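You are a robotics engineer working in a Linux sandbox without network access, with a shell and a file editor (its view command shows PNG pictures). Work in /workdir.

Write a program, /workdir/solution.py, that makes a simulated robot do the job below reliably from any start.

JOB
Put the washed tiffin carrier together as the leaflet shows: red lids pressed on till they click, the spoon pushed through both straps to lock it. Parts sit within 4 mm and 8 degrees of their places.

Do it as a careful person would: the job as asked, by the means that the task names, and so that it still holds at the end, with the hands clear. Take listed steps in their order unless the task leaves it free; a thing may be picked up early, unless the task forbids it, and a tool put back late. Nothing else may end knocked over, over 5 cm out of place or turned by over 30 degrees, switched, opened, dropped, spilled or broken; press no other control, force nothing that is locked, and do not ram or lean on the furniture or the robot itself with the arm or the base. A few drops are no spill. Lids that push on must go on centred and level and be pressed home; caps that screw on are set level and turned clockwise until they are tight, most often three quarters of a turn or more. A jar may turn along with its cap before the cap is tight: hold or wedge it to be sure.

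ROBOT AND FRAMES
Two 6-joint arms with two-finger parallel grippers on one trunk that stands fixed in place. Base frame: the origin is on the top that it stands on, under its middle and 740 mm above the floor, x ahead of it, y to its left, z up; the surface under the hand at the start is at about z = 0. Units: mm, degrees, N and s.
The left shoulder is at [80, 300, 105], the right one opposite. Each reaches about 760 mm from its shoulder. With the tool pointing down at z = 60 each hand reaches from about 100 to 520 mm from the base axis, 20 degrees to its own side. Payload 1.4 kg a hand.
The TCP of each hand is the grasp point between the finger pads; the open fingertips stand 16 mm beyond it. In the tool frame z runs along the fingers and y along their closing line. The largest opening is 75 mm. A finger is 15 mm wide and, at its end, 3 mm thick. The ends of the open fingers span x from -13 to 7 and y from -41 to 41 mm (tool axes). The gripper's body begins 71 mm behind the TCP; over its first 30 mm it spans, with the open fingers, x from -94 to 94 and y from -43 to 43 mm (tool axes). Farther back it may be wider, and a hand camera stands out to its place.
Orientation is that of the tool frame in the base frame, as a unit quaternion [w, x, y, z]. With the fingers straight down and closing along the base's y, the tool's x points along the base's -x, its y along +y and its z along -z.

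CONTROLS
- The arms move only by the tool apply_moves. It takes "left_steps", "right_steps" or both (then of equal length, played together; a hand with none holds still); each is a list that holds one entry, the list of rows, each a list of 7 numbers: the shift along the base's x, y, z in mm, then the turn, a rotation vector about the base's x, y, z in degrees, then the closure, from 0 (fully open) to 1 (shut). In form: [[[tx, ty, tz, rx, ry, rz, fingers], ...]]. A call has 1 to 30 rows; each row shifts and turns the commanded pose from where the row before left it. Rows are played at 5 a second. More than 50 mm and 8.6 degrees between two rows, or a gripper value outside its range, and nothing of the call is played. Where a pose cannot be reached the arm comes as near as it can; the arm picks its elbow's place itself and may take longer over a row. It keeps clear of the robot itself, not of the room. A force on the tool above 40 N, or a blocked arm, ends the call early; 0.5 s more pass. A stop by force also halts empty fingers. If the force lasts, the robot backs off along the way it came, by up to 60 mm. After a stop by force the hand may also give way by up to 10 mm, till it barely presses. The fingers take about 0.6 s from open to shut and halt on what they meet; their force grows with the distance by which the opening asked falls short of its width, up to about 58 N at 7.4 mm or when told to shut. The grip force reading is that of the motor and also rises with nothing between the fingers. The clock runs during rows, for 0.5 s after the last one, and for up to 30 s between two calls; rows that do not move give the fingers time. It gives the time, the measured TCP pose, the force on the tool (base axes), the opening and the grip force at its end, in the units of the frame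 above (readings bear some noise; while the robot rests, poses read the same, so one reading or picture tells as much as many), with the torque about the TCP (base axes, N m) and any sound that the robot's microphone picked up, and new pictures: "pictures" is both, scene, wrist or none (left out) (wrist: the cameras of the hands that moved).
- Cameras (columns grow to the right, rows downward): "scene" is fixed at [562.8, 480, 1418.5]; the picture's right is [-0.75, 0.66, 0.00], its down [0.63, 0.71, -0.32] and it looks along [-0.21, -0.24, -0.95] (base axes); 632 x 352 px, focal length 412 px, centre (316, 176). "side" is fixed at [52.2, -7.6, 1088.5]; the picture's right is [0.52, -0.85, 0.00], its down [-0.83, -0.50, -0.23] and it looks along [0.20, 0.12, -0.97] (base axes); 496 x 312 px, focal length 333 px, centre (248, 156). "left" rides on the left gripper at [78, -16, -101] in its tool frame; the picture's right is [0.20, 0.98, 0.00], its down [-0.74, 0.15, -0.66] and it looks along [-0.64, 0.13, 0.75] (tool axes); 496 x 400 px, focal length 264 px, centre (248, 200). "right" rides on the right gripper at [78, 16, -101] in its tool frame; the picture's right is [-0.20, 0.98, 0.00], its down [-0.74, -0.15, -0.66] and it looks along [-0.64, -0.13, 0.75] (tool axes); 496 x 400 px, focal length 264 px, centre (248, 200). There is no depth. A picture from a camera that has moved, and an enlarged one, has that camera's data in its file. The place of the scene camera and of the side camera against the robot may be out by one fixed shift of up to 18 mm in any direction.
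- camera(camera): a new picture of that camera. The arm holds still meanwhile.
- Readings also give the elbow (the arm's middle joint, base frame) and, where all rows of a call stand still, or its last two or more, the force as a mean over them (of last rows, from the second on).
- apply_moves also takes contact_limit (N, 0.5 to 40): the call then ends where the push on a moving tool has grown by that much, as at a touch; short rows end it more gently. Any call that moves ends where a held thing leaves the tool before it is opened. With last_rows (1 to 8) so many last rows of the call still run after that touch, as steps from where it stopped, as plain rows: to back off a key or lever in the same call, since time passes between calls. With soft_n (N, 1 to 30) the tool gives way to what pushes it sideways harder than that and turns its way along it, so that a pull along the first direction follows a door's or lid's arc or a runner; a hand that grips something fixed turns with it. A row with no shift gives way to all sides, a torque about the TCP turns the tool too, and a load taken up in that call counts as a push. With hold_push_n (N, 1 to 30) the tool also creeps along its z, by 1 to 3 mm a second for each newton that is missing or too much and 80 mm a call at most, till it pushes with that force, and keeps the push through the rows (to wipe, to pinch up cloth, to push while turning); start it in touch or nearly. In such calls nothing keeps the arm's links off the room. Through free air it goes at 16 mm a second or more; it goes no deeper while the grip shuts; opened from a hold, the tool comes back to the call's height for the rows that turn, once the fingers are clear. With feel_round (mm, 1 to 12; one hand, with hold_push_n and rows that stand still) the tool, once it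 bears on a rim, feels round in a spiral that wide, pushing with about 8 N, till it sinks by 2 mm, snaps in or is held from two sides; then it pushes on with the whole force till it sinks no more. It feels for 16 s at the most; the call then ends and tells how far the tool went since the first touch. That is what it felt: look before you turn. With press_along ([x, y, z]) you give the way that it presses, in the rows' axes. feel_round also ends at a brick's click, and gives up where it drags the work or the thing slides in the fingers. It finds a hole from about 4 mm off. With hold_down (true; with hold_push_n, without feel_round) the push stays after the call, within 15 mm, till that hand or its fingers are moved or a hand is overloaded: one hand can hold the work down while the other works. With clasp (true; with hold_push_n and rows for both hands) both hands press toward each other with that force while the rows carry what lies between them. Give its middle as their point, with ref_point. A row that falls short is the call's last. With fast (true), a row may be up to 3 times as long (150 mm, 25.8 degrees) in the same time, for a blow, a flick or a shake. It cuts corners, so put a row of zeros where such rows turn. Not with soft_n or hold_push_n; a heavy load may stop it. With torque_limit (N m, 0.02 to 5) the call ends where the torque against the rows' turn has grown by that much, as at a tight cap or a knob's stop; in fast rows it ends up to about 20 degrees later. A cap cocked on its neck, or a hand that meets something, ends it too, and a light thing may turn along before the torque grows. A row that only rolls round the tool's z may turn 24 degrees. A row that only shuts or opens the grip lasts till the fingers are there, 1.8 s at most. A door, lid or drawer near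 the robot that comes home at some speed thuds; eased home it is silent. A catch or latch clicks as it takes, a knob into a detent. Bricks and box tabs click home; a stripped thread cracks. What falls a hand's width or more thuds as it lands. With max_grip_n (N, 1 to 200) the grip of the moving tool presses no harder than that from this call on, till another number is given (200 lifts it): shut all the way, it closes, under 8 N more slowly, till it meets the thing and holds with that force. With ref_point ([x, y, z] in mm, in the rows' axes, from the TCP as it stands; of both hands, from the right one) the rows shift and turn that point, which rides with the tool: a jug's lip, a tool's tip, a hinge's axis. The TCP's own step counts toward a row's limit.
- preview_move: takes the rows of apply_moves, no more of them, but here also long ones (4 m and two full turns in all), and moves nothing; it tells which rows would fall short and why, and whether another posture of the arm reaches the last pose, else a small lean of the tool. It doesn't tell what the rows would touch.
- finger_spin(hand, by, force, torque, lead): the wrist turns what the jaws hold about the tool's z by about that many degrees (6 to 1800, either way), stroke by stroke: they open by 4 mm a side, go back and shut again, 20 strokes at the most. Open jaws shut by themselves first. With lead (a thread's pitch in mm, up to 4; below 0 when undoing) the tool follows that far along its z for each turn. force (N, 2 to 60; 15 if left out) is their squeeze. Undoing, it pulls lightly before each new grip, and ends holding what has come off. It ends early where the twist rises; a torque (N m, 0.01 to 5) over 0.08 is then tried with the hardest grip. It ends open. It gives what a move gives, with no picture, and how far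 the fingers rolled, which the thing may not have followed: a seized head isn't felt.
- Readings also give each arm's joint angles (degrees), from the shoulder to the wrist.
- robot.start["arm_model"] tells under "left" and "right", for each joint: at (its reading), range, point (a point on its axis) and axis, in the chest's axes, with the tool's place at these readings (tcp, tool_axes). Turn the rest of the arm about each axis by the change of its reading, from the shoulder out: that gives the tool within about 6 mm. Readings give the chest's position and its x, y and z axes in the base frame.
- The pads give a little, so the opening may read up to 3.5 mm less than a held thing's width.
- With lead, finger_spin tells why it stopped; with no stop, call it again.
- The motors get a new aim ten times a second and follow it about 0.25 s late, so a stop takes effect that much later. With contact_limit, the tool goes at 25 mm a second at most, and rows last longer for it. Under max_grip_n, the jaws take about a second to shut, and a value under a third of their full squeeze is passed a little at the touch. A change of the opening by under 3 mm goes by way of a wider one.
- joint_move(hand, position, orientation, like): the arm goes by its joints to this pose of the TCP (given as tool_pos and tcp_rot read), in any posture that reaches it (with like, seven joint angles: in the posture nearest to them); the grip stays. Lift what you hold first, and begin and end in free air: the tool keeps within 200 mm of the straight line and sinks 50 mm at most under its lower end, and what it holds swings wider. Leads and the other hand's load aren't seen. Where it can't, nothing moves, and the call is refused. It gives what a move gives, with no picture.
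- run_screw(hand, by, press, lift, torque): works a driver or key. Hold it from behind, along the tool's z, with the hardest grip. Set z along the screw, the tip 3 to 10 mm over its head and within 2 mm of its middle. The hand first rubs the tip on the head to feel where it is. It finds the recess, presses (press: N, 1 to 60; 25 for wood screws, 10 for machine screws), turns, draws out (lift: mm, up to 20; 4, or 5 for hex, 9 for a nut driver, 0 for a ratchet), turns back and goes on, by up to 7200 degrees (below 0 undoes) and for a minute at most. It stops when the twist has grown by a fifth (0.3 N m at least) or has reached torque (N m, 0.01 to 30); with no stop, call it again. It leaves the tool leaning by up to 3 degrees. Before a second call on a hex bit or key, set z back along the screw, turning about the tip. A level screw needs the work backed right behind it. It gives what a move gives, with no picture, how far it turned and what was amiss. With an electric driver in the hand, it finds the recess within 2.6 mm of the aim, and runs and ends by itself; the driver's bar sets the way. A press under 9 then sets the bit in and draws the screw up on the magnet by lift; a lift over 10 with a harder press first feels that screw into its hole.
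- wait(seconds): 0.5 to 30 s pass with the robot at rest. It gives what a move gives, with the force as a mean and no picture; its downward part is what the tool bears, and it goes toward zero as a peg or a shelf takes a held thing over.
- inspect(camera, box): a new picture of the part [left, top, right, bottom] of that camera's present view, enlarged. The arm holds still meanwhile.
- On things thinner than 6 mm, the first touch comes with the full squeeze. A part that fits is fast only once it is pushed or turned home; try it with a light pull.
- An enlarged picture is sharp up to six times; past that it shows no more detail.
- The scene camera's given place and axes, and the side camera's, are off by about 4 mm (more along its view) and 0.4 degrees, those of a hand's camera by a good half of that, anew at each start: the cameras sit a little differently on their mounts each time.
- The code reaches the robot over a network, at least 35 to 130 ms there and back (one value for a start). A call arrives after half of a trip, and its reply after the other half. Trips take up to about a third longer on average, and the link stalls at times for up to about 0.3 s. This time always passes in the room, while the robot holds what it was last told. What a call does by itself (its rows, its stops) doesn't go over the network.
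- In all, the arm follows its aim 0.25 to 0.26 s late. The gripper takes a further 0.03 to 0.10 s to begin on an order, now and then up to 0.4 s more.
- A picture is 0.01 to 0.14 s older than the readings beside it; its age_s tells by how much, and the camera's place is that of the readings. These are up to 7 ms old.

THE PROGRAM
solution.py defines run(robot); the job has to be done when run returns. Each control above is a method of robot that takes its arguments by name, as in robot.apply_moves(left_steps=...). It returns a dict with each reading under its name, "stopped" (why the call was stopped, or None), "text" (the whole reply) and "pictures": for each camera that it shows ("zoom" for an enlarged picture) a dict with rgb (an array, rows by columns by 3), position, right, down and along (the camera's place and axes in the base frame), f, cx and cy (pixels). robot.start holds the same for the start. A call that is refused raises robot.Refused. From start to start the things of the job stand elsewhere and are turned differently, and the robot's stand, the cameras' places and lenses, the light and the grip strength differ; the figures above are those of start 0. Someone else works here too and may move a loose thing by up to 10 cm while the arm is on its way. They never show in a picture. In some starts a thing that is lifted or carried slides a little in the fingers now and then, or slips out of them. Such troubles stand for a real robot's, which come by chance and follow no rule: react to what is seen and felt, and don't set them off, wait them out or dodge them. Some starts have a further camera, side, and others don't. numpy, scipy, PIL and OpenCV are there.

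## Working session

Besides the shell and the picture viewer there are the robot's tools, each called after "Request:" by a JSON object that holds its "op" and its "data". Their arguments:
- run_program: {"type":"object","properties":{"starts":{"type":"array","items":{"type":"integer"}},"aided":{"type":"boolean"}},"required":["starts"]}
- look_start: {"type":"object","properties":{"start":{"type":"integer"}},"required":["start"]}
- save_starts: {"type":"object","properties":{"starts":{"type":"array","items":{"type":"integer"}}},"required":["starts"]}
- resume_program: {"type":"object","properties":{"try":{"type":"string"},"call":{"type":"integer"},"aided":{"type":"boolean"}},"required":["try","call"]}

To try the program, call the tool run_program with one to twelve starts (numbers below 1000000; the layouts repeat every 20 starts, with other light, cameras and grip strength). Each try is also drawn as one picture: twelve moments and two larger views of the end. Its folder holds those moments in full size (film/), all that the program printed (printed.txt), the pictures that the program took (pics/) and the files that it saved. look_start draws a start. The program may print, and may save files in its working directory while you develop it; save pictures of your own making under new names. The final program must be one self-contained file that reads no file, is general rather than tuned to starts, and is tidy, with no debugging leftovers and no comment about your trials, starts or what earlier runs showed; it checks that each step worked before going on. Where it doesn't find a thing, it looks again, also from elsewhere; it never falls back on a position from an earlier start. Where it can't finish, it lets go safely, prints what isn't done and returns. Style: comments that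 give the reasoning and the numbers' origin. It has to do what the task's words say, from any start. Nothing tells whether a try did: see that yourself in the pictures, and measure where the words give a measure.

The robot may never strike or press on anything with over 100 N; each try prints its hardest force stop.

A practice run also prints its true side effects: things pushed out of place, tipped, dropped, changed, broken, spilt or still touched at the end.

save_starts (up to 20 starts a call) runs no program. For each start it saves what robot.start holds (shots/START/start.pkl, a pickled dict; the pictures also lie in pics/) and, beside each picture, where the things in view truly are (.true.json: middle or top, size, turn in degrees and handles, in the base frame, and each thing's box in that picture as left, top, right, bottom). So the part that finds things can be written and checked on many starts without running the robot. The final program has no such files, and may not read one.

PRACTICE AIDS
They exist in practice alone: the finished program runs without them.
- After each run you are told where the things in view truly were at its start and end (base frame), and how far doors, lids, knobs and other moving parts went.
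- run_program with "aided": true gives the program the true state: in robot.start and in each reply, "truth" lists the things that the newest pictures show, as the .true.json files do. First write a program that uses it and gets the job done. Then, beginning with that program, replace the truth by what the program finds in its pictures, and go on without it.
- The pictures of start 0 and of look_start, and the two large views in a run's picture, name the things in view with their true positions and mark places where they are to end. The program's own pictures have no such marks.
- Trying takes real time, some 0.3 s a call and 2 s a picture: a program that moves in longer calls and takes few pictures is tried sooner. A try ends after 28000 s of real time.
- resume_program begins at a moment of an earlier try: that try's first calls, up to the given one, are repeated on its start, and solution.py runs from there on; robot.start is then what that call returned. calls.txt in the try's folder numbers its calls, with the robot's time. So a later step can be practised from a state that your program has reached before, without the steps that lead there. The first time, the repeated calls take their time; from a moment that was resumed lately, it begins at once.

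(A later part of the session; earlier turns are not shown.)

```bash
cd /workdir && cat src/b_shapes1.py src/d_planning0.py; cat lg.sh mkres.sh e9.py
```

```text
# ======================================================================================
# The parts, the room and the hand. All measures are in mm and were taken from close-up
# pictures. A part's origin is the middle of its foot, and its x runs along the strap line.
# ======================================================================================

BOTH = (-1, 1)
STRAP_IN, STRAP_OUT, STRAP_TOP = 65.3, 68.0, 184.0
WINDOW_LOW, WINDOW_HIGH = 167.0, 173.0
TIN_RADIUS, TIN_INSIDE = 60.0, 57.4
TIN_FOOT, TIN_FLOOR = 5.0, 4.0  # the narrow foot that nests in the tier below; the floor's level
WELL_TIN, DEEP_TIN = 48.0, 57.0  # heights
WELL = 29.5  # the two wells lie this far to either side of the strap line
POT_HEIGHT, POT_LID_HEIGHT, POT_LID_SKIRT = 30.0, 10.5, 7.0
DIVIDER_HEIGHT, GROOVE_TOP = 28.0, 30.0
TRAY_FLOOR, TRAY_RIM, SPOON_REST = 4.0, 10.0, 10.0


def frame_shape():
    shape = Shape(Tube(59.9, 0, 7.5), Tube(58.6, 3.8, 7.5, floor=True))
    shape.circle(60.3, 7.7, "ring").circle(58.3, 7.7, "ring").circle(60.3, 0, "ring")
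    for end in BOTH:
        xs = (end * STRAP_IN, end * STRAP_OUT)
        for x in xs:
            shape.line((x, -10, 4), (x, -10, 176), (x, -5, STRAP_TOP), (x, 5, STRAP_TOP), (x, 10, 176), (x, 10, 4),
                       label="strap")
            shape.line(*[(x, y, z) for y, z in ((-6, WINDOW_LOW), (6, WINDOW_LOW), (6, WINDOW_HIGH),
                                                (-6, WINDOW_HIGH), (-6, WINDOW_LOW))], label="window", spacing=1.5)
        for side in BOTH:
            shape.line((end * 60, side * 10, 4), (end * STRAP_OUT, side * 10, 4), label="foot", spacing=1.5)
        shape.box(xs, (-10, 10), (0, WINDOW_LOW)).box(xs, (-10, -6), (166, 174)).box(xs, (6, 10), (166, 174))
        tip = np.vstack([corners(xs, (-10, 10), (WINDOW_HIGH, 176)), corners(xs, (-5, 5), [STRAP_TOP])])
        shape.solid(Hull(tip, -0.15))
    return shape


def tin_shape(height):
    """A tin with a pair of prongs on either side, which ride down the straps."""
    shape = Shape(Tube(TIN_RADIUS - 0.4, TIN_FOOT + 0.2, height - 0.15, floor=False),
                  Tube(TIN_INSIDE + 0.3, TIN_FLOOR - 0.5, height - 0.15, floor=True))
    shape.circle(TIN_RADIUS, height, "rim").circle(TIN_INSIDE, height, "rim")
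    shape.circle(55.2, 2.5, "floor", spacing=6).circle(TIN_RADIUS, TIN_FOOT, "wall", spacing=6)
    shape.flank((0, 0, TIN_FOOT + 1), (0, 0, height - 1), TIN_RADIUS, "wall")
    for end, side in itertools.product(BOTH, BOTH):
        shape.block((end * 58.7, end * 73), (side * 12.3, side * 14.7), (height - 14, height - 6), "prong", 2)
    return shape


def well_tin_shape():
    shape = tin_shape(WELL_TIN)
    for side in BOTH:
        shape.circle(24.7, 5.5, "inner", (0, side * WELL), 4).circle(26.5, 5.5, "inner", (0, side * WELL), 4)
    return shape


def deep_tin_shape():
    """Each groove is two cheeks with a stop between them; the long divider's lie on the strap line."""
    shape = tin_shape(DEEP_TIN)
    for yaw, mouth in ((0, 46), (90, 40), (180, 46), (270, 40)):
        groove = Shape().box((mouth + 7.2, 57), (-2.2, 2.2), (TIN_FLOOR, GROOVE_TOP))
        for side in BOTH:
            groove.block((mouth, 57), (side * 2.2, side * 4.6), (TIN_FLOOR, GROOVE_TOP), "inner")
        shape.include(groove, upright(0, 0, 0, yaw))
    return shape


def pot_shape():
    shape = Shape(Tube(22.1, 1.7, POT_HEIGHT - 0.2, floor=True))
    shape.circle(22.5, POT_HEIGHT, "rim", spacing=2).circle(21.3, POT_HEIGHT, "rim", spacing=2)
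    return shape.circle(22.5, 1.5, "wall").flank((0, 0, 2), (0, 0, POT_HEIGHT - 1), 22.5, "wall", 2)


def pot_lid_shape():
    shape = Shape(Tube(25.6, 0.1, POT_LID_HEIGHT - 0.2, roof=True))
    shape.circle(26, POT_LID_HEIGHT, "rim", spacing=2).circle(26, 0, "rim", spacing=2)
    return shape.flank((0, 0, 1), (0, 0, POT_LID_HEIGHT - 1), 26, "wall", 2)


def lid_shape(radius, low, high, knob, knob_low, knob_high, top):
    """A disc with a knob, whose upright side runs from knob_low to knob_high."""
    shape = Shape(Tube(radius - 0.3, low + 0.1, high - 0.2, roof=True), Tube(knob - 0.3, high, knob_high - 0.1, roof=True),
                  Tube(knob - 1.6, high, top - 0.1, roof=True))
    shape.circle(radius, high, "rim").circle(radius, low, "rim")
    shape.circle(knob, knob_low, "knob", spacing=1.5).circle(knob, knob_high, "knob", spacing=1.5)
    return shape.flank((0, 0, knob_low), (0, 0, knob_high), knob, "knob", 1.5)


def divider_shape(length, notch_up):
    half, top = length / 2, DIVIDER_HEIGHT
    open_edge, shut_edge = (top, 0) if notch_up else (0, top)
    outline = [(-half, shut_edge), (half, shut_edge), (half, open_edge), (2.1, open_edge), (2.1, top / 2),
               (-2.1, top / 2), (-2.1, open_edge), (-half, open_edge), (-half, shut_edge)]
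    shape = Shape().box((-half, half), (-1.5, 1.5), (shut_edge, top / 2))
    for side in BOTH:
        shape.line(*[(x, side * 1.5, z) for x, z in outline], label="rim", spacing=2)
        shape.box((side * 2.1, side * half), (-1.5, 1.5), (0, top))
    return shape


def handle_shape():
    shape = Shape(Placed(Tube(7.7, -46, 46, floor=True, roof=True), pose((0, 0, 48), (0, 90, 0))))
    shape.flank((-46, 0, 48), (46, 0, 48), 8, "bar").block((-75.5, 75.5), (-16, 16), (0, 4), "plate", shortest=5)
    for end in BOTH:
        slot = [(63.7, -11.3), (70, -11.3), (70, 11.3), (63.7, 11.3), (63.7, -11.3)]
        shape.line(*[(end * x, y, 4) for x, y in slot], label="slot", spacing=2)
        shape.include(Shape().circle(8, 0, "bar", spacing=2), pose((end * 46, 0, 48), (0, 90, 0)))
        for side in BOTH:
            leg = [(end * 50, side * 13, 4), (end * 50, side * 13, 19), (end * 44, side * 2, 44)]
            for a, b in zip(leg, leg[1:]):
                shape.flank(a, b, 2, "leg", 5).solid(Rod(a, b, 1.6))
    return shape


SPOON_TIP, SPOON_NECK, SPOON_BOWL = -100.5, 50.0, 80.5  # along the spoon; its weight lies short of the neck
SHAFT = 2.4  # its thickness


def spoon_shape():
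    """The spoon's x runs along the middle of its shaft, from the tip to the bowl."""
    shape, edge = Shape(), [(SPOON_TIP, 0), (SPOON_TIP, 2), (-96.5, 4.5), (15, 4.5), (61, 3)]
    for side, face in itertools.product(BOTH, BOTH):
        shape.line(*[(x, side * y, face * SHAFT / 2) for x, y in edge], label="shaft")
    shape.solid(Hull([(x, side * y, face * SHAFT / 2) for x, y in edge for side in BOTH for face in BOTH], -0.15))
    middle, radii = np.array([SPOON_BOWL, 0, 0]), np.array([20, 13.5, 3])
    return shape.oval(middle, radii, "bowl").solid(Hull(middle + radii * unit(corners(*[(-2, -1, 1, 2)] * 3))))


def finger_shape(side):
    """One finger, with y = 0 at its pad: a flat fin that is straight on the camera's side."""
    sections = [(16, -5, 3), (-14, -34, 8), (-37, -62, 17.5), (-44, -94, 20.5), (-56, -94, 25.5), (-72, -94, 25.5)]
    rings = [corners((7, far), (0, side * thickness), [z]) for z, far, thickness in sections]
    return Shape(*[Hull(np.vstack(rings[a:b])) for a, b in ((0, 2), (1, 3), (2, 6))])


def finger_edges(opening, side):
    """What a hand's own camera sees of its fingers; the two differ a little at their roots."""
    shape = Shape()
    outer = {-1: [(6, 25.3, -55.9), (6.1, 25.2, -64)], 1: [(5.6, 23.6, -50.8), (4.6, 24.6, -71)]}
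    inner = [(5, 0, 12.9), (-5.1, 0, 12.8), (-20, 0.2, -4), (-36.7, 1.4, -22), (-49.4, 2.3, -36)]
    for finger in BOTH:
        for edge in ([(6, 0, 12.9), (6, 2.7, 12.9), (6.2, 7.5, -14.1)] + outer[finger], inner):
            shape.line(*[(x, side * finger * (opening / 2 + y), z) for x, y, z in edge], label="finger")
    return shape


def camera_mount(side):
    """The hand camera's pose in the tool's axes, as the robot's description gives it."""
    axes = [[0.2031 * side, -0.7384, -0.6431], [0.9792, 0.1534 * side, 0.133 * side], [0, -0.6567, 0.7542]]
    return pose((78, -16.3 * side, -101), Rotation.from_matrix(axes).as_matrix())


RAIL = Hull(corners((-94, 12), (-43, 43), (-86, -66)))


def palm_shape(side):
    """The rail, the motors and the camera on its stalk."""
    camera = (84, -16 * side, -110)
    shape = Shape(RAIL).box((-94, -73), (-30, 30), (-100, -82))
    return shape.solid(Rod((-44, 0, -110), (-44, 0, -166), 35), Rod((-20, 0, -114), camera, 6), Rod(camera, camera, 17))


def holder_shape():
    """The two cheeks between which a divider stands."""
    return Shape().box((-20, 20), (1.8, 6), (0, 11)).box((-20, 20), (-6, -1.8), (0, 11))


def rests_shape():
    """The two blocks on which the spoon lies, in the spoon's axes."""
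    zs = (-SPOON_REST, -SHAFT / 2)
    return Shape().box((-63, -57), (-15, 15), zs).box((52, 58), (-15, 15), zs)


def tray_shape(x, y):
    """A tray that reaches this far from its middle; its corners are rounded."""
    shape = Shape().box((-x, x), (-y, y), (0, TRAY_FLOOR))
    for side in BOTH:
        for inward in (0, 3):
            shape.line(*corners([side * (x - inward)], (20 - y, y - 20), [TRAY_RIM]), label="rim", spacing=10)
            shape.line(*corners((20 - x, x - 20), [side * (y - inward)], [TRAY_RIM]), label="rim", spacing=10)
        shape.box((side * (x - 4), side * x), (-y, y), (0, TRAY_RIM)).box((-x, x), (side * (y - 4), side * y), (0, TRAY_RIM))
    return shape


# The work corner, from the middle of the leaflet's foot: the leaflet (A3, leaning back by 25
# degrees), the three walls, the table's free edge, and the point midway between the two trays.
# The corner is told from the trays, so the side walls are taken 10 mm nearer than they are.
LEAFLET = np.array([(0, -210, 0), (0, 210, 0), (125, 210, 268), (125, -210, 268)], float)
WALL_AHEAD, WALL_ASIDE, TABLE_EDGE = 200.0, 590.0, -620.0
BETWEEN_TRAYS = np.array([-180.0, -10.0, 0.0])


def room_shape():
    far = 2000
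    shape = Shape(Hull(np.vstack([LEAFLET, LEAFLET * (1, 1, 0) + (10, 0, 0)]), -0.15))
    shape.box((-far, far), (-far, far), (-100, 0)).box((WALL_AHEAD, far), (-far, far), (0, far))
    for side in BOTH:
        shape.box((-far, far), (side * WALL_ASIDE, side * far), (0, far))
    return shape


POLE_ZONE = Rod((0, 0, 60), (-110, 0, 540), 46)  # the robot keeps its arms this far from its own pole


def stand_solids():
    """The robot's camera pole, which leans back, and the arms' feet, in the base frame."""
    solids = [Tube(52, 0, 40, roof=True), Rod((0, 0, 0), (0, 0, 100), 40), Rod((0, 0, 60), (-110, 0, 540), 28)]
    for side in BOTH:
        solids += [Hull(corners((24, 96), (side * 200, side * 400), (0, 20))),
                   Tube(45, 0, 60, roof=True, at=(60, side * 300))]
    return solids

# ======================================================================================
# Keeping clear: the arm as balls, the room as solids, and ways between them
# ======================================================================================

FINGERS = {side: finger_shape(side) for side in BOTH}
PALMS = {side: palm_shape(side) for side in BOTH}
# The fingertips go into tight places and are covered finely, the rest more loosely.
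FINGER_BALLS = np.vstack([balls_round(solid, slack) for solid, slack in zip(FINGERS[1].solids, (1.6, 3.5, 7.0))])
PALM_BALLS = {side: np.vstack([balls_round(solid, 7.0) for solid in PALMS[side].solids]) for side in BOTH}
MM_PER_DEGREE = np.array([8.0, 8.0, 7.0, 4.5, 3.2, 2.5])  # how far each joint swings the far end of the hand
CLEAR = 30.0  # clearances are worked out up to this
ROOMY = 24.0  # with this much the arm may go at full pace
AMPLE = 8.0  # close to the parts, more clearance than this is no better
HOPELESS = -3.0  # the balls stand out of the hand by 2 to 7 mm, so a slight overlap need not be a touch


def link_rods(side, joints):
    """End points and radii of upper arm, elbow, forearm and wrist link; the forearm is set off by 60 mm."""
    shoulder, elbow, knuckle, wrist, _ = arm_points(side, joints)
    axis = unit(np.cross(UP, (wrist - arm_foot(side)) * [1, 1, 0]))
    along, bend = unit(knuckle - elbow), np.radians(ELBOW_STRAIGHT)
    bump = elbow + 60 * (np.sin(bend) * along + np.cos(bend) * np.cross(along, axis))
    return [(shoulder, elbow, 46.0), (elbow, bump, 55.0), (bump, knuckle, 40.0), (knuckle, wrist, 42.0)]


class Obstacles:
    """Solids in the base frame, sorted out by their bounds before any exact distance is taken."""

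    def __init__(self, solids):
        self.solids = list(solids)
        self.low, self.high = np.array([solid.bounds for solid in self.solids]).transpose(1, 0, 2)

    def clearance(self, middles, radii):
        """For each of several sets of balls, the least gap to anything."""
        gaps = np.full(middles.shape[:2], CLEAR)
        reach = radii + CLEAR
        low, high = (middles - reach[:, None]).transpose(2, 0, 1), (middles + reach[:, None]).transpose(2, 0, 1)
        near = ((low.min(axis=2).T[:, None] < self.high) & (high.max(axis=2).T[:, None] > self.low)).all(axis=2)
        for index in np.flatnonzero(near.any(axis=0)):
            sets = np.flatnonzero(near[:, index])
            close = np.ones((len(sets), len(radii)), bool)
            for axis in range(3):
                close &= (low[axis, sets] < self.high[index, axis]) & (high[axis, sets] > self.low[index, axis])
            which, ball = np.nonzero(close)
            if len(ball):
                gap = self.solids[index].distance(middles[sets[which], ball]) - radii[ball]
                gaps[sets[which], ball] = np.minimum(gaps[sets[which], ball], gap)
        return gaps.min(axis=1)


class Reach:
    """What one arm can do among obstacles, with a given opening and load (balls in the tool's axes).

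    Joint angles are meant as the arm reads them; `offsets` and `mount` turn them into the true pose.
    """

    def __init__(self, side, offsets, mount, solids, opening, load=None):
        self.side, self.offsets, self.mount = side, offsets, mount
        self.obstacles = Obstacles(solids)
        fingers = [FINGER_BALLS * (1, s, 1, 1) + (0, s * opening / 2, 0, 0) for s in BOTH]
        self.balls = np.vstack(fingers + [PALM_BALLS[side]] + ([] if load is None else [load]))
        # The wrist motor is always close to the forearm; what sticks out may swing into the own arm.
        self.outer = norm(self.balls[:, :3] - (-44, 0, -166)) > 110

    def joints(self, tools):
        return joints_for(self.side, inverse(self.mount) @ tools) - self.offsets

    def tools(self, joints):
        return self.mount @ tool_pose(self.side, joints + self.offsets)

    def room(self, joints):
        return np.minimum(joint_room(joints), joint_room(joints + self.offsets))

    def clearance(self, joints):
        """The least gap (mm) between arm, hand or load and anything else, for a stack of postures."""
        return np.concatenate([self._clearance(joints[k:k + 100]) for k in range(0, len(joints), 100)] + [[]])

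    def _clearance(self, joints):
        hand = carry(self.tools(joints), self.balls[:, :3])
        gap = self.obstacles.clearance(hand, self.balls[:, 3])
        rods = link_rods(self.side, joints + self.offsets)
        shares = [np.linspace(0.45, 1, 5), np.array([1.0]), np.linspace(0.15, 1, 7), np.array([1.0])]
        links = np.concatenate([a[:, None] + share[:, None] * (b - a)[:, None]
                                for (a, b, _), share in zip(rods, shares)], axis=1)
        radii = np.concatenate([[rod[2]] * len(share) for rod, share in zip(rods, shares)])
        gap = np.minimum(gap, self.obstacles.clearance(carry(self.mount, links), radii))
        outer, sizes = hand[:, self.outer][:, ::3], self.balls[self.outer, 3][::3]
        for (a, b, radius), spare in ((rods[0], 15), (rods[2], -10)):
            own = segment_gap(outer, a[:, None], b[:, None]) - sizes - radius - spare
            gap = np.minimum(gap, own.min(axis=1))
        # Near joint 1's axis a small step of the wrist would swing the whole arm round.
        return np.minimum(gap, norm((rods[3][1] - arm_foot(self.side))[:, :2]) - 70)

    def ease(self, tools):
        """For rows of tool poses: the least clearance along each row, less a toll near the joints' limits.

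        An elbow that is nearly straight has to swing far for a small step, which makes the hand unsteady.
        """
        joints = self.joints(tools)
        room, bend = self.room(joints).min(axis=1), joints[..., 2].min(axis=1) - JOINT_LOW[2]
        gaps = np.where(room > 1, 1.5 * AMPLE, -np.inf)
        for k in range(tools.shape[1]):
            alive = gaps > HOPELESS
            gaps[alive] = np.minimum(gaps[alive], self.clearance(joints[alive, k]))
        return np.where(gaps > HOPELESS, gaps - np.maximum(1.5 * (5 - room), (22 - bend) / 3).clip(0), -np.inf)

    def lead(self, start):
        """Postures that lead out of a tight place, along the straight line of the tool with most room."""
        if self.clearance(start[None])[0] >= ROOMY:
            return [start]
        ways = unit([way for way in itertools.product((-1, 0, 1), (-1, 0, 1), (0, 1)) if any(way)])
        tool = self.tools(start)
        flat = upright(0, 0, 0, yaw_of(tool))[:3, :3]
        joints = self.joints(np.array([[shifted(tool, flat @ way * far) for far in range(10, 170, 10)] for way in ways]))
        gaps = np.full(joints.shape[:2], -np.inf)
        within = self.room(joints) > 1
        gaps[within] = self.clearance(joints[within])
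        least = np.minimum.accumulate(gaps, axis=1)
        worths = np.minimum(least, 12) + np.minimum(gaps, ROOMY + 2) / 2 - np.arange(gaps.shape[1]) / 20
        way, far = np.unravel_index(np.argmax(worths), worths.shape)
        if not np.isfinite(worths[way, far]):
            return [start]
        return [start, *joints[way, far % 7:far + 1:7]]

    def route(self, start, goal):
        """Postures that lead from start to goal in straight joint moves, or None."""
        ends = self.clearance(np.array([start, goal]))
        if self.clearance(np.linspace(start, goal, int(norm((goal - start) * MM_PER_DEGREE) / 10) + 3)).min() >= min(ends.min(), ROOMY) - 1 > 8:
            return [start, goal]
        first, last = self.lead(start), self.lead(goal)
        middle = self.way(first[-1], last[-1], ROOMY) or self.way(first[-1], last[-1], 10.0)
        return middle and first[:-1] + middle + last[-2::-1]

    def way(self, start, goal, margin):
        """Postures that lead from start to goal with a margin, or None.

        Two trees of free moves grow toward each other. Next to its ends, which may lie in tight
        places, the way needs only as much room as these have.
        """
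        ends = np.array([start, goal])
        tight = self.clearance(ends)
        tight = np.minimum(0.8 * tight, tight - 1)

        def free_part(a, b):
            """How much of the move from a to b is free (0 to 1)."""
            shares = np.linspace(0, 1, int(norm((b - a) * MM_PER_DEGREE) / 14) + 2)[1:]
            for first in range(0, len(shares), 24):
                joints = a + shares[first:first + 24, None] * (b - a)
                needed = (tight + 0.1 * norm((joints[:, None] - ends) * MM_PER_DEGREE)).min(axis=1)
                blocked = np.flatnonzero(self.clearance(joints) < np.minimum(needed, margin))
                if len(blocked):
                    return shares[first + blocked[0] - 1] if first + blocked[0] else 0.0
            return 1.0

        def grow(tree, aim):
            branch = min(tree, key=lambda chain: norm((chain[-1] - aim) * MM_PER_DEGREE))
            share = free_part(branch[-1], aim)
            if share > 0:
                tree.append(branch + [branch[-1] + (share if share == 1 else 0.8 * share) * (aim - branch[-1])])
            return share

        rng = np.random.default_rng(0)
        trees, aim = ([[start]], [[goal]]), goal
        for attempt in range(600):
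            first, second = trees[attempt % 2], trees[1 - attempt % 2]
            if grow(first, aim) > 0 and grow(second, first[-1][-1]) == 1:
                chain = trees[0][-1] + trees[1][-1][-2::-1]
                break
            spread = rng.choice([60, 150, 300]) / MM_PER_DEGREE
            aim = second[rng.integers(len(second))][-1] + rng.normal(size=6) * spread
            aim = np.clip(aim, JOINT_LOW + 2 + np.abs(self.offsets), JOINT_HIGH - 2 - np.abs(self.offsets))
        else:
            return None
        for _ in range(12 if len(chain) > 2 else 0):  # cut corners
            (i, j), (u, v) = np.sort(rng.choice(len(chain) - 1, 2, replace=False)), rng.random(2)
            a, b = chain[i] + u * (chain[i + 1] - chain[i]), chain[j] + v * (chain[j + 1] - chain[j])
            if free_part(a, b) == 1:
                chain = chain[:i + 1] + [a, b] + chain[j + 1:]
        short, at = [chain[0]], 0
        while at < len(chain) - 1:
            at = next(k for k in range(len(chain) - 1, at, -1) if k == at + 1 or free_part(chain[at], chain[k]) == 1)
            short.append(chain[at])
        return short
#!/bin/bash
# lg.sh run [from call] [to call] : compact log
d=$(ls -d /workdir/runs/$1* | head -1)
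awk -v a=${2:-0} -v b=${3:-99999} '{n=substr($1,2)+0; if ($1 ~ /^\[/ && n>=a && n<=b) print}' $d/log.txt | sed -E -e 's/  */ /g' -e 's/\[ /[/g' -e 's/ \]/]/g' -e 's/^\[([0-9]*) [0-9]*s\]/\1/' -e 's/(\.[0-9]{2})[0-9]{3,}/\1/g' | cut -c1-${W:-170}
#!/bin/bash
# mkres.sh RUN CALL ['code'] : build solution.py that does a full run, or resumes from that saved state when time_s > 1
cat > /workdir/er.py <<EOF
def run(robot):
    try:
        if robot.start['time_s'] > 1:
            cell, frame = resumed(robot, '$1', $2); cell.pause(); ${3:-cell.assemble(frame)}
        else:
            cell = Job(Spy(robot)); cell.assemble(cell.prepare())
        print('DONE')
    except Exception: say(traceback.format_exc()); print(traceback.format_exc()[-200:]); cell.give_up()
EOF
/workdir/build.sh er.py
def run(robot):
    cell = Job(Spy(robot))
    try: cell.assemble(cell.prepare()); print('DONE')
    except Exception: say(traceback.format_exc()); print(traceback.format_exc()[-300:])
```

```bash
cd /workdir && W=170 ./lg.sh 025_start27 790 850 | head -70; echo ------; W=170 ./lg.sh 025_start28 1085 1135 | head -60
```

```text
790 glide r z=127.1 miss [-0.7 0.2 -0.2] 0.4 F [-1. -0. 2.] 
791 reply {'heard': 'snap'}
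791 glide r z=125.0 miss [-0.6 -0.7 -0.8] 0.3 F [0. 1. 4.] 
792 glide r z=122.8 miss [-0.8 -0.8 -2.5] 0.4 F [1. 2. 9.] 
798 glide r z=170.9 miss [-1.7 -1.8 1.5] 0.7 F [-2. -4. -4.] 
799 glide r z=200.9 miss [-1.4 -1.8 1.3] 0.4 F [-3. -4. -3.] 
799 truth pickle pot lid [314.0, 1.0, 132.0] -135.0 1 [127.0, 138.0] belief [314.37 -0.11 126.83] -113.8
799 PUT red lid cpu 102 MB 255
799 fetch red lid right lack 1.62 seat [0.67 -0.96] [186.64 -441.58 4.] tilt 38.00 [-5.54 0. 19.42]
799 PICK right red lid
803 see 803 red lid: OK 0.92/2/129 [1. -1.5 0.1 -0.2 -0. 0.] sd [1.5 1.6 0.9]
804 glide r z=83.4 miss [0.2 -2. 3.1] 0.4 F [-1. -1. -1.] 
805 glide r z=83.4 miss [0.3 -0.7 1.4] 0.3 F [1. -0. -3.] 
806 glide r z=68.7 miss [0.8 -0.3 1.8] 0.5 F [2. -0. 2.] 
807 glide r z=53.9 miss [0.4 0.5 0.5] 0.5 F [-1. -0. 2.] 
808 glide r z=39.2 miss [-0.6 1.1 -0.5] 0.1 F [-1. -0. 1.] 
810 see 810 red lid: OK 0.84/1/129 0.86/0/129 [0.5 0.2 0.2 -0. -0. 0.] sd [1. 0.8 0.8]
811 glide r z=39.2 miss [-1.4 1.3 -0.8] 0.6 F [1. -1. -1.] 
812 glide r z=39.2 miss [0. 1.4 -0.7] 0.9 F [2. -2. 2.] 
813 glide r z=39.2 miss [-0.4 0.5 1.1] 0.1 F [1. 3. -2.] 
814 reply {'right hand out of reach, approached as far as the arm can': "row 1 (row 1: the arm would meet the robot's body; short by 4.0 mm and 0.0 degrees)"}
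814 glide r z=26.4 miss [0.4 -1.3 -9.5] 0.6 F [0. -1. 2.] right hand out of reach, approached as far as the arm can
814 TROUBLE the fingers met something on their way to the red lid
816 glide r z=55.2 miss [-1.7 3.3 -2.3] 1.3 F [1. -1. -2.] 
817 glide r z=75.2 miss [-1.3 1.2 -0.7] 0.6 F [0. 2. -3.] 
817 fetch red lid right lack 1.62 seat [0.67 -0.96] [187.46 -442.27 4.] tilt 38.00 [-5.54 0. 19.42]
817 PICK right red lid
820 see 820 red lid: OK 0.93/0/130 [0.1 -0.1 -0.4 -0. -0.1 0.] sd [1. 0.9 0.8]
821 glide r z=83.4 miss [-1. -0.5 -0.1] 0.4 F [-2. -0. -4.] 
822 glide r z=68.7 miss [0.9 -2.1 0.6] 0.8 F [0. 0. 2.] 
823 glide r z=53.9 miss [-0.2 -0.7 -0.9] 0.4 F [-1. 0. 2.] 
824 glide r z=39.2 miss [1.5 0.4 0.8] 1.0 F [2. 0. 2.] 
826 see 826 red lid: OK 0.85/1/130 0.85/0/130 [0.2 -0.4 0.4 -0.1 0. -0.] sd [0.9 0.7 0.8]
827 glide r z=39.2 miss [0.3 0.7 -0.6] 0.4 F [-0. -1. -1.] 
828 reply {'right hand out of reach, approached as far as the arm can': "row 1 (row 1: the arm would meet the robot's body; short by 3.0 mm and 0.0 degrees)"}
828 glide r z=26.4 miss [0.9 -0.7 -9.5] 0.4 F [-1. -0. 2.] right hand out of reach, approached as far as the arm can
828 TROUBLE the fingers met something on their way to the red lid
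830 glide r z=55.7 miss [-0.8 1.8 -1.] 1.1 F [0. 0. -3.] 
831 glide r z=75.7 miss [-0.7 1.5 0.1] 0.5 F [1. 2. -3.] 
831 fetch red lid right lack 1.62 seat [0.67 -0.96] [187.55 -442.34 3.99] tilt 38.00 [-5.54 0. 19.42]
831 PICK right red lid
835 see 835 red lid: OK 0.91/1/129 [0.5 0.6 -0.1 -0. -0. 0.] sd [1. 0.8 0.8]
836 glide r z=83.4 miss [-2. 2.2 1.] 0.7 F [-1. -1. -2.] 
837 glide r z=83.4 miss [-1. 1. 0.4] 0.6 F [1. -2. -1.] 
838 glide r z=68.7 miss [0.1 -0.6 0.5] 0.5 F [1. 2. 2.] 
839 glide r z=53.9 miss [0.6 -1.5 0.] 0.6 F [0. 0. 2.] 
840 glide r z=39.2 miss [0.2 -0.7 0.1] 0.5 F [1. -1. 2.] 
842 see 842 red lid: OK 0.86/0/129 [-0. -0.3 -0.1 -0. -0. -0.] sd [0.9 0.8 0.8]
843 reply {'right hand out of reach, approached as far as the arm can': "row 1 (row 1: the arm would meet the robot's body; short by 3.0 mm and 0.0 degrees)"}
843 glide r z=26.4 miss [-0.6 0.1 -9.2] 0.3 F [-0. 0. 3.] right hand out of reach, approached as far as the arm can
843 TROUBLE the fingers met something on their way to the red lid
845 glide r z=55.7 miss [-0.9 3.1 -0.3] 0.9 F [-0. -0. -2.] 
846 glide r z=75.7 miss [-0.8 2.7 -1.2] 1.1 F [0. 0. -3.] 
846 fetch red lid right lack 1.62 seat [0.66 -0.96] [187.69 -442.28 3.98] tilt 38.00 [-5.54 0. 19.42]
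846 PICK right red lid
850 see 850 red lid: OK 0.96/1/122 [0.3 0.9 -0.4 0.1 -0.1 0.] sd [0.9 0.8 0.8]
------
1085 glide l z=230.1 miss [-1.2 0.7 -1.4] 0.3 F [-4. 2. -5.] 
1087 see 1087 knobbed lid: OK 0.95/3/216 [0.6 1.2 -0.5 0.3 -0.1 0.] sd [1.1 1. 0.7]
1087 after True [-0.17 0.7 0.16 0.]
1087 truth black-knobbed lid [319.0, 131.0, 152.0] -134.0 1 [141.0, 164.0] belief [319.94 131.22 142.38] -43.2
1087 PUT handle cpu 123 MB 248
1087 fetch handle right lack 6.18 seat [5.9 10.92] [239.97 -373.56 -0.] tilt 52.0 [4.91 0. 52.37]
1087 move handle right 0.0 [390. -60. 4.] 0.0 0
1087 PICK right handle
1093 see 1093 handle: OK 0.92/6/182 [1.8 0.7 -1.1 0.7 0. 0.3] sd [1.6 1.8 1.1]
1094 glide r z=114.4 miss [0.5 -0.7 0.9] 0.5 F [2. -1. 1.] 
1095 glide r z=103.3 miss [1.5 -1.7 1.4] 0.3 F [0. 0. 3.] 
1096 glide r z=92.2 miss [-0. -1.3 -0.] 0.1 F [-1. -2. 1.] 
1097 glide r z=81.1 miss [1. -0.8 0.5] 0.4 F [2. -1. 2.] 
1099 see 1099 handle: OK 0.92/2/233 [0.8 -0.5 -0.3 0.2 0. -0.1] sd [0.9 0.6 0.8]
1100 glide r z=81.1 miss [1. -0.7 1.4] 0.3 F [-2. 2. -2.] 
1101 glide r z=81.1 miss [-0.9 0.2 -0.6] 0.1 F [-3. 1. -3.] 
1102 glide r z=81.1 miss [-0.7 0.6 -0.7] 0.2 F [1. 0. 1.] 
1103 glide r z=81.1 miss [-0.8 0.3 -1.1] 0.3 F [3. -2. 2.] 
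1104 glide r z=81.1 miss [-0.3 -0.9 -0.2] 0.2 F [1. -2. 1.] 
1105 glide r z=69.2 miss [1.5 0. 0.8] 0.5 F [1. 1. 2.] 
1106 reply {'right hand out of reach, approached as far as the arm can': "row 1 (row 1: the arm would meet the robot's body; short by 4.0 mm and 0.0 degrees)"}
1106 glide r z=57.4 miss [0.3 -0.2 -9.5] 0.3 F [-0. -0. 1.] right hand out of reach, approached as far as the arm can
1106 TROUBLE the fingers met something on their way to the handle
1108 glide r z=86.6 miss [-4.5 2.7 -1.3] 0.9 F [-0. 0. -3.] 
1109 glide r z=106.6 miss [-2.6 1.8 -1.1] 0.9 F [0. 0. -2.] 
1109 fetch handle right lack 3.84 seat [5.93 10.92] [241.83 -374.58 -0.06] tilt 52.0 [4.91 0. 52.37]
1109 move handle right 0.0 [390. -60. 4.] 0.0 0
1109 PICK right handle
1113 see 1113 handle: OK 0.92/4/175 [0.6 1.3 -0.8 0.3 -0. 0.2] sd [0.9 0.8 0.8]
1114 glide r z=114.3 miss [-1.6 1.8 0.] 0.5 F [-2. 1. -2.] 
1115 glide r z=103.2 miss [0.5 0.7 1.3] 0.5 F [2. -2. 3.] 
1116 glide r z=92.1 miss [-0.4 -0.7 0.2] 0.3 F [2. -2. 2.] 
1117 glide r z=81.0 miss [0.1 -0.1 0.4] 0.2 F [1. -2. 1.] 
1119 see 1119 handle: OK 0.92/1/228 [0.5 -0.2 -0. 0. 0.1 0.] sd [0.8 0.6 0.7]
1120 glide r z=69.2 miss [0.1 0.5 -0.4] 0.2 F [0. 1. 2.] 
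1121 reply {'right hand out of reach, approached as far as the arm can': "row 2 (row 2: the arm would meet the robot's body; short by 7.0 mm and 0.0 degrees)"}
1121 glide r z=57.3 miss [-0.7 -0.1 -7.6] 0.3 F [2. -2. 2.] right hand out of reach, approached as far as the arm can
1121 TROUBLE the fingers met something on their way to the handle
1123 glide r z=84.4 miss [-2.1 1.9 -1.] 1.0 F [-0. 1. -4.] 
1124 glide r z=104.4 miss [-1.5 1. 0.3] 0.6 F [-1. 2. -2.] 
1124 fetch handle right lack 3.22 seat [5.95 10.92] [242.42 -374.65 -0.09] tilt 52.0 [4.91 0. 52.37]
1124 move handle right 0.0 [390. -60. 4.] 0.0 0
1124 PICK right handle
1128 see 1128 handle: OK 0.93/2/175 [0.4 0.8 -0.6 0.2 -0.1 0.1] sd [0.8 0.7 0.7]
1129 glide r z=114.3 miss [-2.4 1.9 -0.1] 0.9 F [0. -0. 1.] 
1130 glide r z=114.3 miss [-0.5 1. 0.8] 0.6 F [-0. 1. -1.] 
1131 glide r z=103.2 miss [1.4 -0.4 1.6] 0.8 F [1. 0. 2.] 
1132 glide r z=92.1 miss [1.2 -0.4 0.6] 0.7 F [2. -1. 2.] 
1133 glide r z=81.0 miss [-0. 0.8 -0.6] 0.6 F [0. 0. 2.] 
1135 see 1135 handle: OK 0.90/1/229 [0.3 -0.1 0.1 0.1 0.1 0.] sd [0.7 0.6 0.7]
```

```bash
cd /workdir && grep -H "reply" runs/025_*/log.txt | grep -v "heard" | sed -E 's/runs\/025_//; s/log.txt//' | cut -c1-260 | awk '{k=$1 $5 $6 $7; c[k]++; if (c[k]<4) print}' | head -60; cat src/a_geometry.py | sed -n 80,161p
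```

```text
start23/:[506 619s]   reply {'stopped': 'stopped in row 4 (left hand): the held thing left the tool; the commanded pose is now the measured one', 'stopped in row 4 (left hand)': 'the held thing left the tool; the commanded pose is now the measured one'}
start24/:[623 818s]   reply {'left hand out of reach, approached as far as the arm can': 'row 15 (row 15: the arm would meet the other arm; short by 18.0 mm and 5.0 degrees)'}
start24/:[628 824s]   reply {'right hand out of reach, approached as far as the arm can': 'row 3 (row 3: the arm would meet the other arm; short by 7.0 mm and 0.0 degrees)'}
start24/:[630 826s]   reply {'right hand out of reach, approached as far as the arm can': 'row 1 (row 1: the arm would meet the other arm; short by 8.0 mm and 1.0 degrees)'}
start24/:[632 828s]   reply {'right hand out of reach, approached as far as the arm can': 'row 1 (row 1: the arm would meet the other arm; short by 7.0 mm and 1.0 degrees)'}
start24/:[634 829s]   reply {'right hand out of reach, approached as far as the arm can': 'row 1 (row 1: the arm would meet the other arm; short by 7.0 mm and 1.0 degrees)'}
start24/:[636 831s]   reply {'right hand out of reach, approached as far as the arm can': 'row 1 (row 1: the arm would meet the other arm; short by 8.0 mm and 1.0 degrees)'}
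start24/:[638 833s]   reply {'right hand out of reach, approached as far as the arm can': 'row 1 (row 1: the arm would meet the other arm; short by 8.0 mm and 1.0 degrees)'}
start24/:[640 835s]   reply {'right hand out of reach, approached as far as the arm can': 'row 1 (row 1: the arm would meet the other arm; short by 7.0 mm and 1.0 degrees)'}
start24/:[642 837s]   reply {'right hand out of reach, approached as far as the arm can': 'row 1 (row 1: the arm would meet the other arm; short by 8.0 mm and 1.0 degrees)'}
start25/:[904 1124s]   reply {'the right forearm leant on something, up to 6 N': ''}
start25/:[905 1125s]   reply {'the right forearm leant on something, up to 6 N': ''}
start25/:[907 1126s]   reply {'the right forearm leant on something, up to 7 N': ''}
start25/:[908 1127s]   reply {'the right forearm leant on something, up to 5 N': ''}
start25/:[909 1128s]   reply {'the right forearm leant on something, up to 4 N': ''}
start25/:[911 1130s]   reply {'the right forearm leant on something, up to 4 N': ''}
start25/:[912 1130s]   reply {'the right forearm leant on something, up to 5 N': ''}
start25/:[913 1131s]   reply {'the right forearm leant on something, up to 5 N': ''}
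start25/:[914 1132s]   reply {'the right forearm leant on something, up to 10 N': ''}
start25/:[915 1133s]   reply {'the right forearm leant on something, up to 15 N': ''}
start25/:[916 1133s]   reply {'the right forearm leant on something, up to 17 N': ''}
start25/:[917 1134s]   reply {'the right forearm leant on something, up to 17 N': ''}
start27/:[814 1025s]   reply {'right hand out of reach, approached as far as the arm can': "row 1 (row 1: the arm would meet the robot's body; short by 4.0 mm and 0.0 degrees)"}
start27/:[828 1038s]   reply {'right hand out of reach, approached as far as the arm can': "row 1 (row 1: the arm would meet the robot's body; short by 3.0 mm and 0.0 degrees)"}
start27/:[843 1052s]   reply {'right hand out of reach, approached as far as the arm can': "row 1 (row 1: the arm would meet the robot's body; short by 3.0 mm and 0.0 degrees)"}
start27/:[859 1067s]   reply {'right hand out of reach, approached as far as the arm can': "row 2 (row 2: the arm would meet the robot's body; short by 7.0 mm and 0.0 degrees)"}
start27/:[877 1084s]   reply {'right hand out of reach, approached as far as the arm can': "row 1 (row 1: the arm would meet the robot's body; short by 4.0 mm and 0.0 degrees)"}
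start27/:[892 1098s]   reply {'right hand out of reach, approached as far as the arm can': "row 1 (row 1: the arm would meet the robot's body; short by 4.0 mm and 0.0 degrees)"}
start27/:[906 1111s]   reply {'right hand out of reach, approached as far as the arm can': "row 1 (row 1: the arm would meet the robot's body; short by 4.0 mm and 0.0 degrees)"}
start27/:[920 1124s]   reply {'right hand out of reach, approached as far as the arm can': "row 1 (row 1: the arm would meet the robot's body; short by 3.0 mm and 0.0 degrees)"}
start28/:[1106 1396s]   reply {'right hand out of reach, approached as far as the arm can': "row 1 (row 1: the arm would meet the robot's body; short by 4.0 mm and 0.0 degrees)"}
start28/:[1121 1410s]   reply {'right hand out of reach, approached as far as the arm can': "row 2 (row 2: the arm would meet the robot's body; short by 7.0 mm and 0.0 degrees)"}
start28/:[1139 1427s]   reply {'right hand out of reach, approached as far as the arm can': "row 1 (row 1: the arm would meet the robot's body; short by 4.0 mm and 0.0 degrees)"}
start28/:[1156 1443s]   reply {'right hand out of reach, approached as far as the arm can': "row 2 (row 2: the arm would meet the robot's body; short by 6.0 mm and 0.0 degrees)"}
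start28/:[1172 1459s]   reply {'right hand out of reach, approached as far as the arm can': "row 2 (row 2: the arm would meet the robot's body; short by 6.0 mm and 0.0 degrees)"}
start28/:[1187 1474s]   reply {'right hand out of reach, approached as far as the arm can': "row 2 (row 2: the arm would meet the robot's body; short by 6.0 mm and 0.0 degrees)"}
start28/:[1203 1490s]   reply {'right hand out of reach, approached as far as the arm can': "row 1 (row 1: the arm would meet the robot's body; short by 3.0 mm and 0.0 degrees)"}
start28/:[1220 1506s]   reply {'right hand out of reach, approached as far as the arm can': "row 2 (row 2: the arm would meet the robot's body; short by 6.0 mm and 0.0 degrees)"}
start34/:[1493 1816s]   reply {'the right forearm leant on something, up to 23 N': ''}
start34/:[1494 1820s]   reply {'the right forearm leant on something, up to 29 N': ''}
start34/:[1495 1821s]   reply {'the right forearm leant on something, up to 26 N': ''}
start34/:[1498 1825s]   reply {'the right forearm leant on something, up to 26 N': ''}
start34/:[1582 1925s]   reply {'stopped': 'stopped in row 3 (right hand): the arm was blocked (forearm on something outside); the commanded pose is now the measured one', 'the right forearm leant on something, up to 43 N': '', 'hardest press of base, trunk or 
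start34/:[1583 1926s]   reply {'the right forearm leant on something, up to 6 N': '', 'hardest press of base, trunk or arm so far': '42 N'}
start34/:[1584 1927s]   reply {'hardest press of base, trunk or arm so far': '42 N'}
start34/:[1585 1928s]   reply {'hardest press of base, trunk or arm so far': '42 N'}
start34/:[1586 1929s]   reply {'hardest press of base, trunk or arm so far': '42 N'}
start34/:[1587 1930s]   reply {'hardest press of base, trunk or arm so far': '42 N'}
start34/:[1588 1932s]   reply {'hardest press of base, trunk or arm so far': '42 N'}
start34/:[1589 1933s]   reply {'hardest press of base, trunk or arm so far': '42 N'}
start34/:[1591 1937s]   reply {'hardest press of base, trunk or arm so far': '42 N'}
start34/:[1592 1941s]   reply {'hardest press of base, trunk or arm so far': '42 N'}
start34/:[1593 1942s]   reply {'hardest press of base, trunk or arm so far': '42 N'}
start34/:[1595 1945s]   reply {'hardest press of base, trunk or arm so far': '42 N'}
start34/:[1596 1949s]   reply {'hardest press of base, trunk or arm so far': '42 N'}
start34/:[1597 1950s]   reply {'hardest press of base, trunk or arm so far': '42 N'}
start34/:[1600 1953s]   reply {'hardest press of base, trunk or arm so far': '42 N'}
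start34/:[1601 1954s]   reply {'hardest press of base, trunk or arm so far': '42 N'}
start34/:[1602 1956s]   reply {'hardest press of base, trunk or arm so far': '42 N'}
start34/:[1603 1957s]   reply {'hardest press of base, trunk or arm so far': '42 N'}
    return vectors / (np.linalg.norm(vectors, axis=-1, keepdims=True) + 1e-12)


def norm(vectors):
    return np.sqrt(np.einsum("...i,...i", vectors, vectors))


SIDE = {"left": 1, "right": -1}
# The arm's measures, read off robot.start["arm_model"] (mm and degrees).
SHOULDER_OFFSET, UPPER_ARM, FOREARM, WRIST_LINK = 20.0, 264.0, 252.2, 74.0
ELBOW_STRAIGHT = 13.76  # the elbow's reading when upper arm and forearm are in line
TCP_FROM_WRIST = np.array([44.1, 0.0, 166.3])  # in the tool's axes, from where joints 5 and 6 cross
JOINT_LOW = np.array([-148, -88, ELBOW_STRAIGHT + 8, -88, 2, -118.0])
JOINT_HIGH = np.array([173, 118, 175, 88, 178, 118.0])
UP = np.array([0.0, 0.0, 1.0])


def arm_foot(side):
    """The point of joint 1's axis at the shoulder's height."""
    return np.array([60.0, 300.0 * side, 105.0])


def arm_points(side, joints):
    """Shoulder, elbow, joint 4, wrist centre and the tool's pose for joint angles (or a stack)."""
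    q = np.radians(np.moveaxis(np.asarray(joints, float), -1, 0))[..., None]
    out = np.cos(q[0]) * [1, 0, 0] + np.sin(-side * q[0]) * [0, 1, 0]
    across = np.cross(UP, out)

    def pitched(angle):
        return np.sin(angle) * out + np.cos(angle) * UP

    link, swing, roll = pitched(q[1] + q[2] + q[3]), side * (q[4] - np.pi / 2), -side * q[5]
    shoulder = arm_foot(side) + SHOULDER_OFFSET * out
    elbow = shoulder + UPPER_ARM * pitched(q[1])
    knuckle = elbow + FOREARM * pitched(q[1] + q[2] - np.radians(ELBOW_STRAIGHT))
    wrist = knuckle + WRIST_LINK * link
    z = np.cos(swing) * link + np.sin(swing) * across
    unrolled = np.cross(across, link)
    x = np.cos(roll) * unrolled + np.sin(roll) * np.cross(z, unrolled)
    tool = np.zeros(z.shape[:-1] + (4, 4))
    tool[..., :3, :3] = np.stack([x, np.cross(z, x), z], axis=-1)
    tool[..., :3, 3] = wrist + tool[..., :3, :3] @ TCP_FROM_WRIST
    tool[..., 3, 3] = 1
    return shoulder, elbow, knuckle, wrist, tool


def tool_pose(side, joints):
    return arm_points(side, joints)[4]


def joints_for(side, tool):
    """The elbow-up joint angles for a tool pose (or a stack); NaN where it is too far."""
    wrist = tool[..., :3, 3] - tool[..., :3, :3] @ TCP_FROM_WRIST - arm_foot(side)
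    out = unit(wrist * [1, 1, 0])
    across = np.cross(UP, out)
    x, z = tool[..., :3, 0], tool[..., :3, 2]
    swing = np.arcsin(np.clip((z * across).sum(-1), -1, 1))
    pitch = np.arctan2((z * out).sum(-1), z[..., 2]) % (2 * np.pi)
    reach = (wrist * out).sum(-1) - SHOULDER_OFFSET - WRIST_LINK * np.sin(pitch)
    rise = wrist[..., 2] - WRIST_LINK * np.cos(pitch)
    cosine = (reach ** 2 + rise ** 2 - UPPER_ARM ** 2 - FOREARM ** 2) / (2 * UPPER_ARM * FOREARM)
    bend = np.where(np.abs(cosine) <= 1, np.arccos(np.clip(cosine, -1, 1)), np.nan)
    q2 = np.arctan2(reach, rise) - np.arctan2(FOREARM * np.sin(bend), UPPER_ARM + FOREARM * np.cos(bend))
    q3 = bend + np.radians(ELBOW_STRAIGHT)
    unrolled = np.cross(across, np.sin(pitch)[..., None] * out + np.cos(pitch)[..., None] * UP)
    roll = np.arctan2((x * np.cross(z, unrolled)).sum(-1), (x * unrolled).sum(-1))
    heading = np.arctan2(out[..., 1], out[..., 0])
    return np.degrees(np.stack([-side * heading, q2, q3, pitch - q2 - q3, np.pi / 2 + side * swing, -side * roll], -1))


def joint_room(joints):
    """Degrees left to the nearest joint limit; below zero where a pose is out of reach."""
    return np.nan_to_num(np.minimum(joints - JOINT_LOW, JOINT_HIGH - joints).min(axis=-1), nan=-99)


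def hand_turn(heading, tilt):
    """The tool's pose at the origin with a level closing line.

    `heading` is the compass direction from the camera to the fingers; a positive `tilt` points the
    fingers that way, which lowers the camera.
    """
    return pose(turn=rotation((0, 0, heading)) @ rotation((0, 180 - tilt, 0)))
```

```bash
cd /workdir && cat hz.py; grep -l preview_move *.py tmp/*.py 2>/dev/null; grep -n "^814\|^ *814" runs/025_start27/calls.txt | cut -c1-400; head -c 600 runs/025_start27/calls.txt
```

```text
# offline harness: from hz import *; cell = load('017_start0', 435)
import glob, pickle, os
_cwd = os.getcwd(); os.makedirs('/workdir/tmp/h', exist_ok=True); os.chdir('/workdir/tmp/h')
exec(''.join(open(f).read() for f in sorted(glob.glob('/workdir/src/[a-z]_*.py'))), globals())
os.chdir(_cwd)
def say(*a): print(*a)
class Fake:
    Refused = Exception; truth = None
    def __init__(s, n): s.start = pickle.load(open(f'/workdir/shots/{n % 20}/start.pkl', 'rb'))
def load(run, call, keep=False):
    cell = Job(Fake(int(run.split('start')[1])))
    restore(cell, pickle.load(open(f'/workdir/runs/{run}/state_{call:04d}.pkl', 'rb')))
    if not keep:
        for a in cell.arms: a.links.set_joints(REST)
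    return cell
def part_of(cell, kind, k=0): return [p for p in cell.parts if p.kind is kind][k]
def sees(run):
    f = open(f'/workdir/runs/{run}/sees.pkl', 'rb'); R = []
    while True:
        try: R.append(pickle.load(f))
        except EOFError: return R
def goto(cell, run, n, R={}):
    """set the arms as at picture n; returns picture, arm"""
    R[run] = R.get(run) or sees(run); r = next(r for r in R[run] if r['n'] == n)
    files = [p for p in sorted(glob.glob(f'/workdir/runs/{run}/pics/*.png'), key=lambda p: int(os.path.basename(p).split('_')[0])) if not os.path.basename(p).startswith('000')]
    for a in cell.arms:
        moved = norm((r['joints'][a.name] - a.joints) * MM_PER_DEGREE)
        if moved > 1.5: a.links.set_joints(r["joints"][a.name]); cell.belief.fade(a.tool, np.exp(-(moved + 20) / 300), WOBBLE * np.interp(180 - lean_of(a.links.pose), (35, 60), (1, 3.5)))
        a.links.set_joints(r['joints'][a.name])
    p = Picture(dict(rgb=cv2.imread(files[r['pic'] - 1])[..., ::-1], f=r['f'], cx=r['centre'][0] + .5, cy=r['centre'][1] + .5, position=(0, 0, 0), right=(1, 0, 0), down=(0, 1, 0), along=(0, 0, 1))); p.n = n
    return p, next(a for a in cell.arms if a.name == r['cam'])
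def draw(cell, p, arm, parts, box=None, s=4, g=1.0):
    x0, y0, x1, y1 = box or (0, 0, p.width, p.height)
    im = cv2.resize(p.rgb[y0:y1, x0:x1, ::-1], None, fx=s, fy=s, interpolation=cv2.INTER_CUBIC); im = (255 * (im / 255.) ** g).astype(np.uint8)
    for k, part in enumerate(parts):
        for q in Outline(p, part.shape, cell.belief.relative(part, arm.camera)[0], cell.blockers(arm.camera, part)).pixels:
            cv2.circle(im, tuple((((q + .5 - (x0, y0)) * s - .5) * 16).round().astype(int).tolist()), 14, [(0, 255, 0), (255, 128, 0), (0, 0, 255), (255, 0, 255), (0, 255, 255)][k % 5], -1, cv2.LINE_AA, 4)
    return im
def show(ims, c=2):
    from mont import mont
    if os.path.exists('/workdir/tmp/a.png'): os.remove('/workdir/tmp/a.png')
    mont('/workdir/tmp/a.png', ims, min(c, len(ims)))
e12.py
814:814 1025.3 s apply_moves
1 4.8 s apply_moves
2 9.3 s apply_moves
3 13.2 s apply_moves
4 13.2 s camera
5 13.3 s inspect
6 13.3 s inspect
7 13.4 s inspect
8 13.5 s inspect
9 13.5 s inspect
10 13.6 s inspect
11 13.7 s inspect
12 13.7 s inspect
13 13.8 s inspect
14 13.8 s inspect
15 13.8 s inspect
16 13.9 s inspect
17 28.1 s apply_moves
18 32.3 s apply_moves
19 33.3 s wait
20 33.4 s camera
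21 37.5 s apply_moves
22 38.6 s wait
23 38.6 s camera
24 44.7 s apply_moves
25 45.8 s wait
26 45.8 s camera
27 50.2 s apply_moves
28 51.2 s wait
29 51.3 s camera
30 56.4 s apply_moves
31 60.6 s apply_moves
32 61.7 s wait
33 61.7 s camer
```

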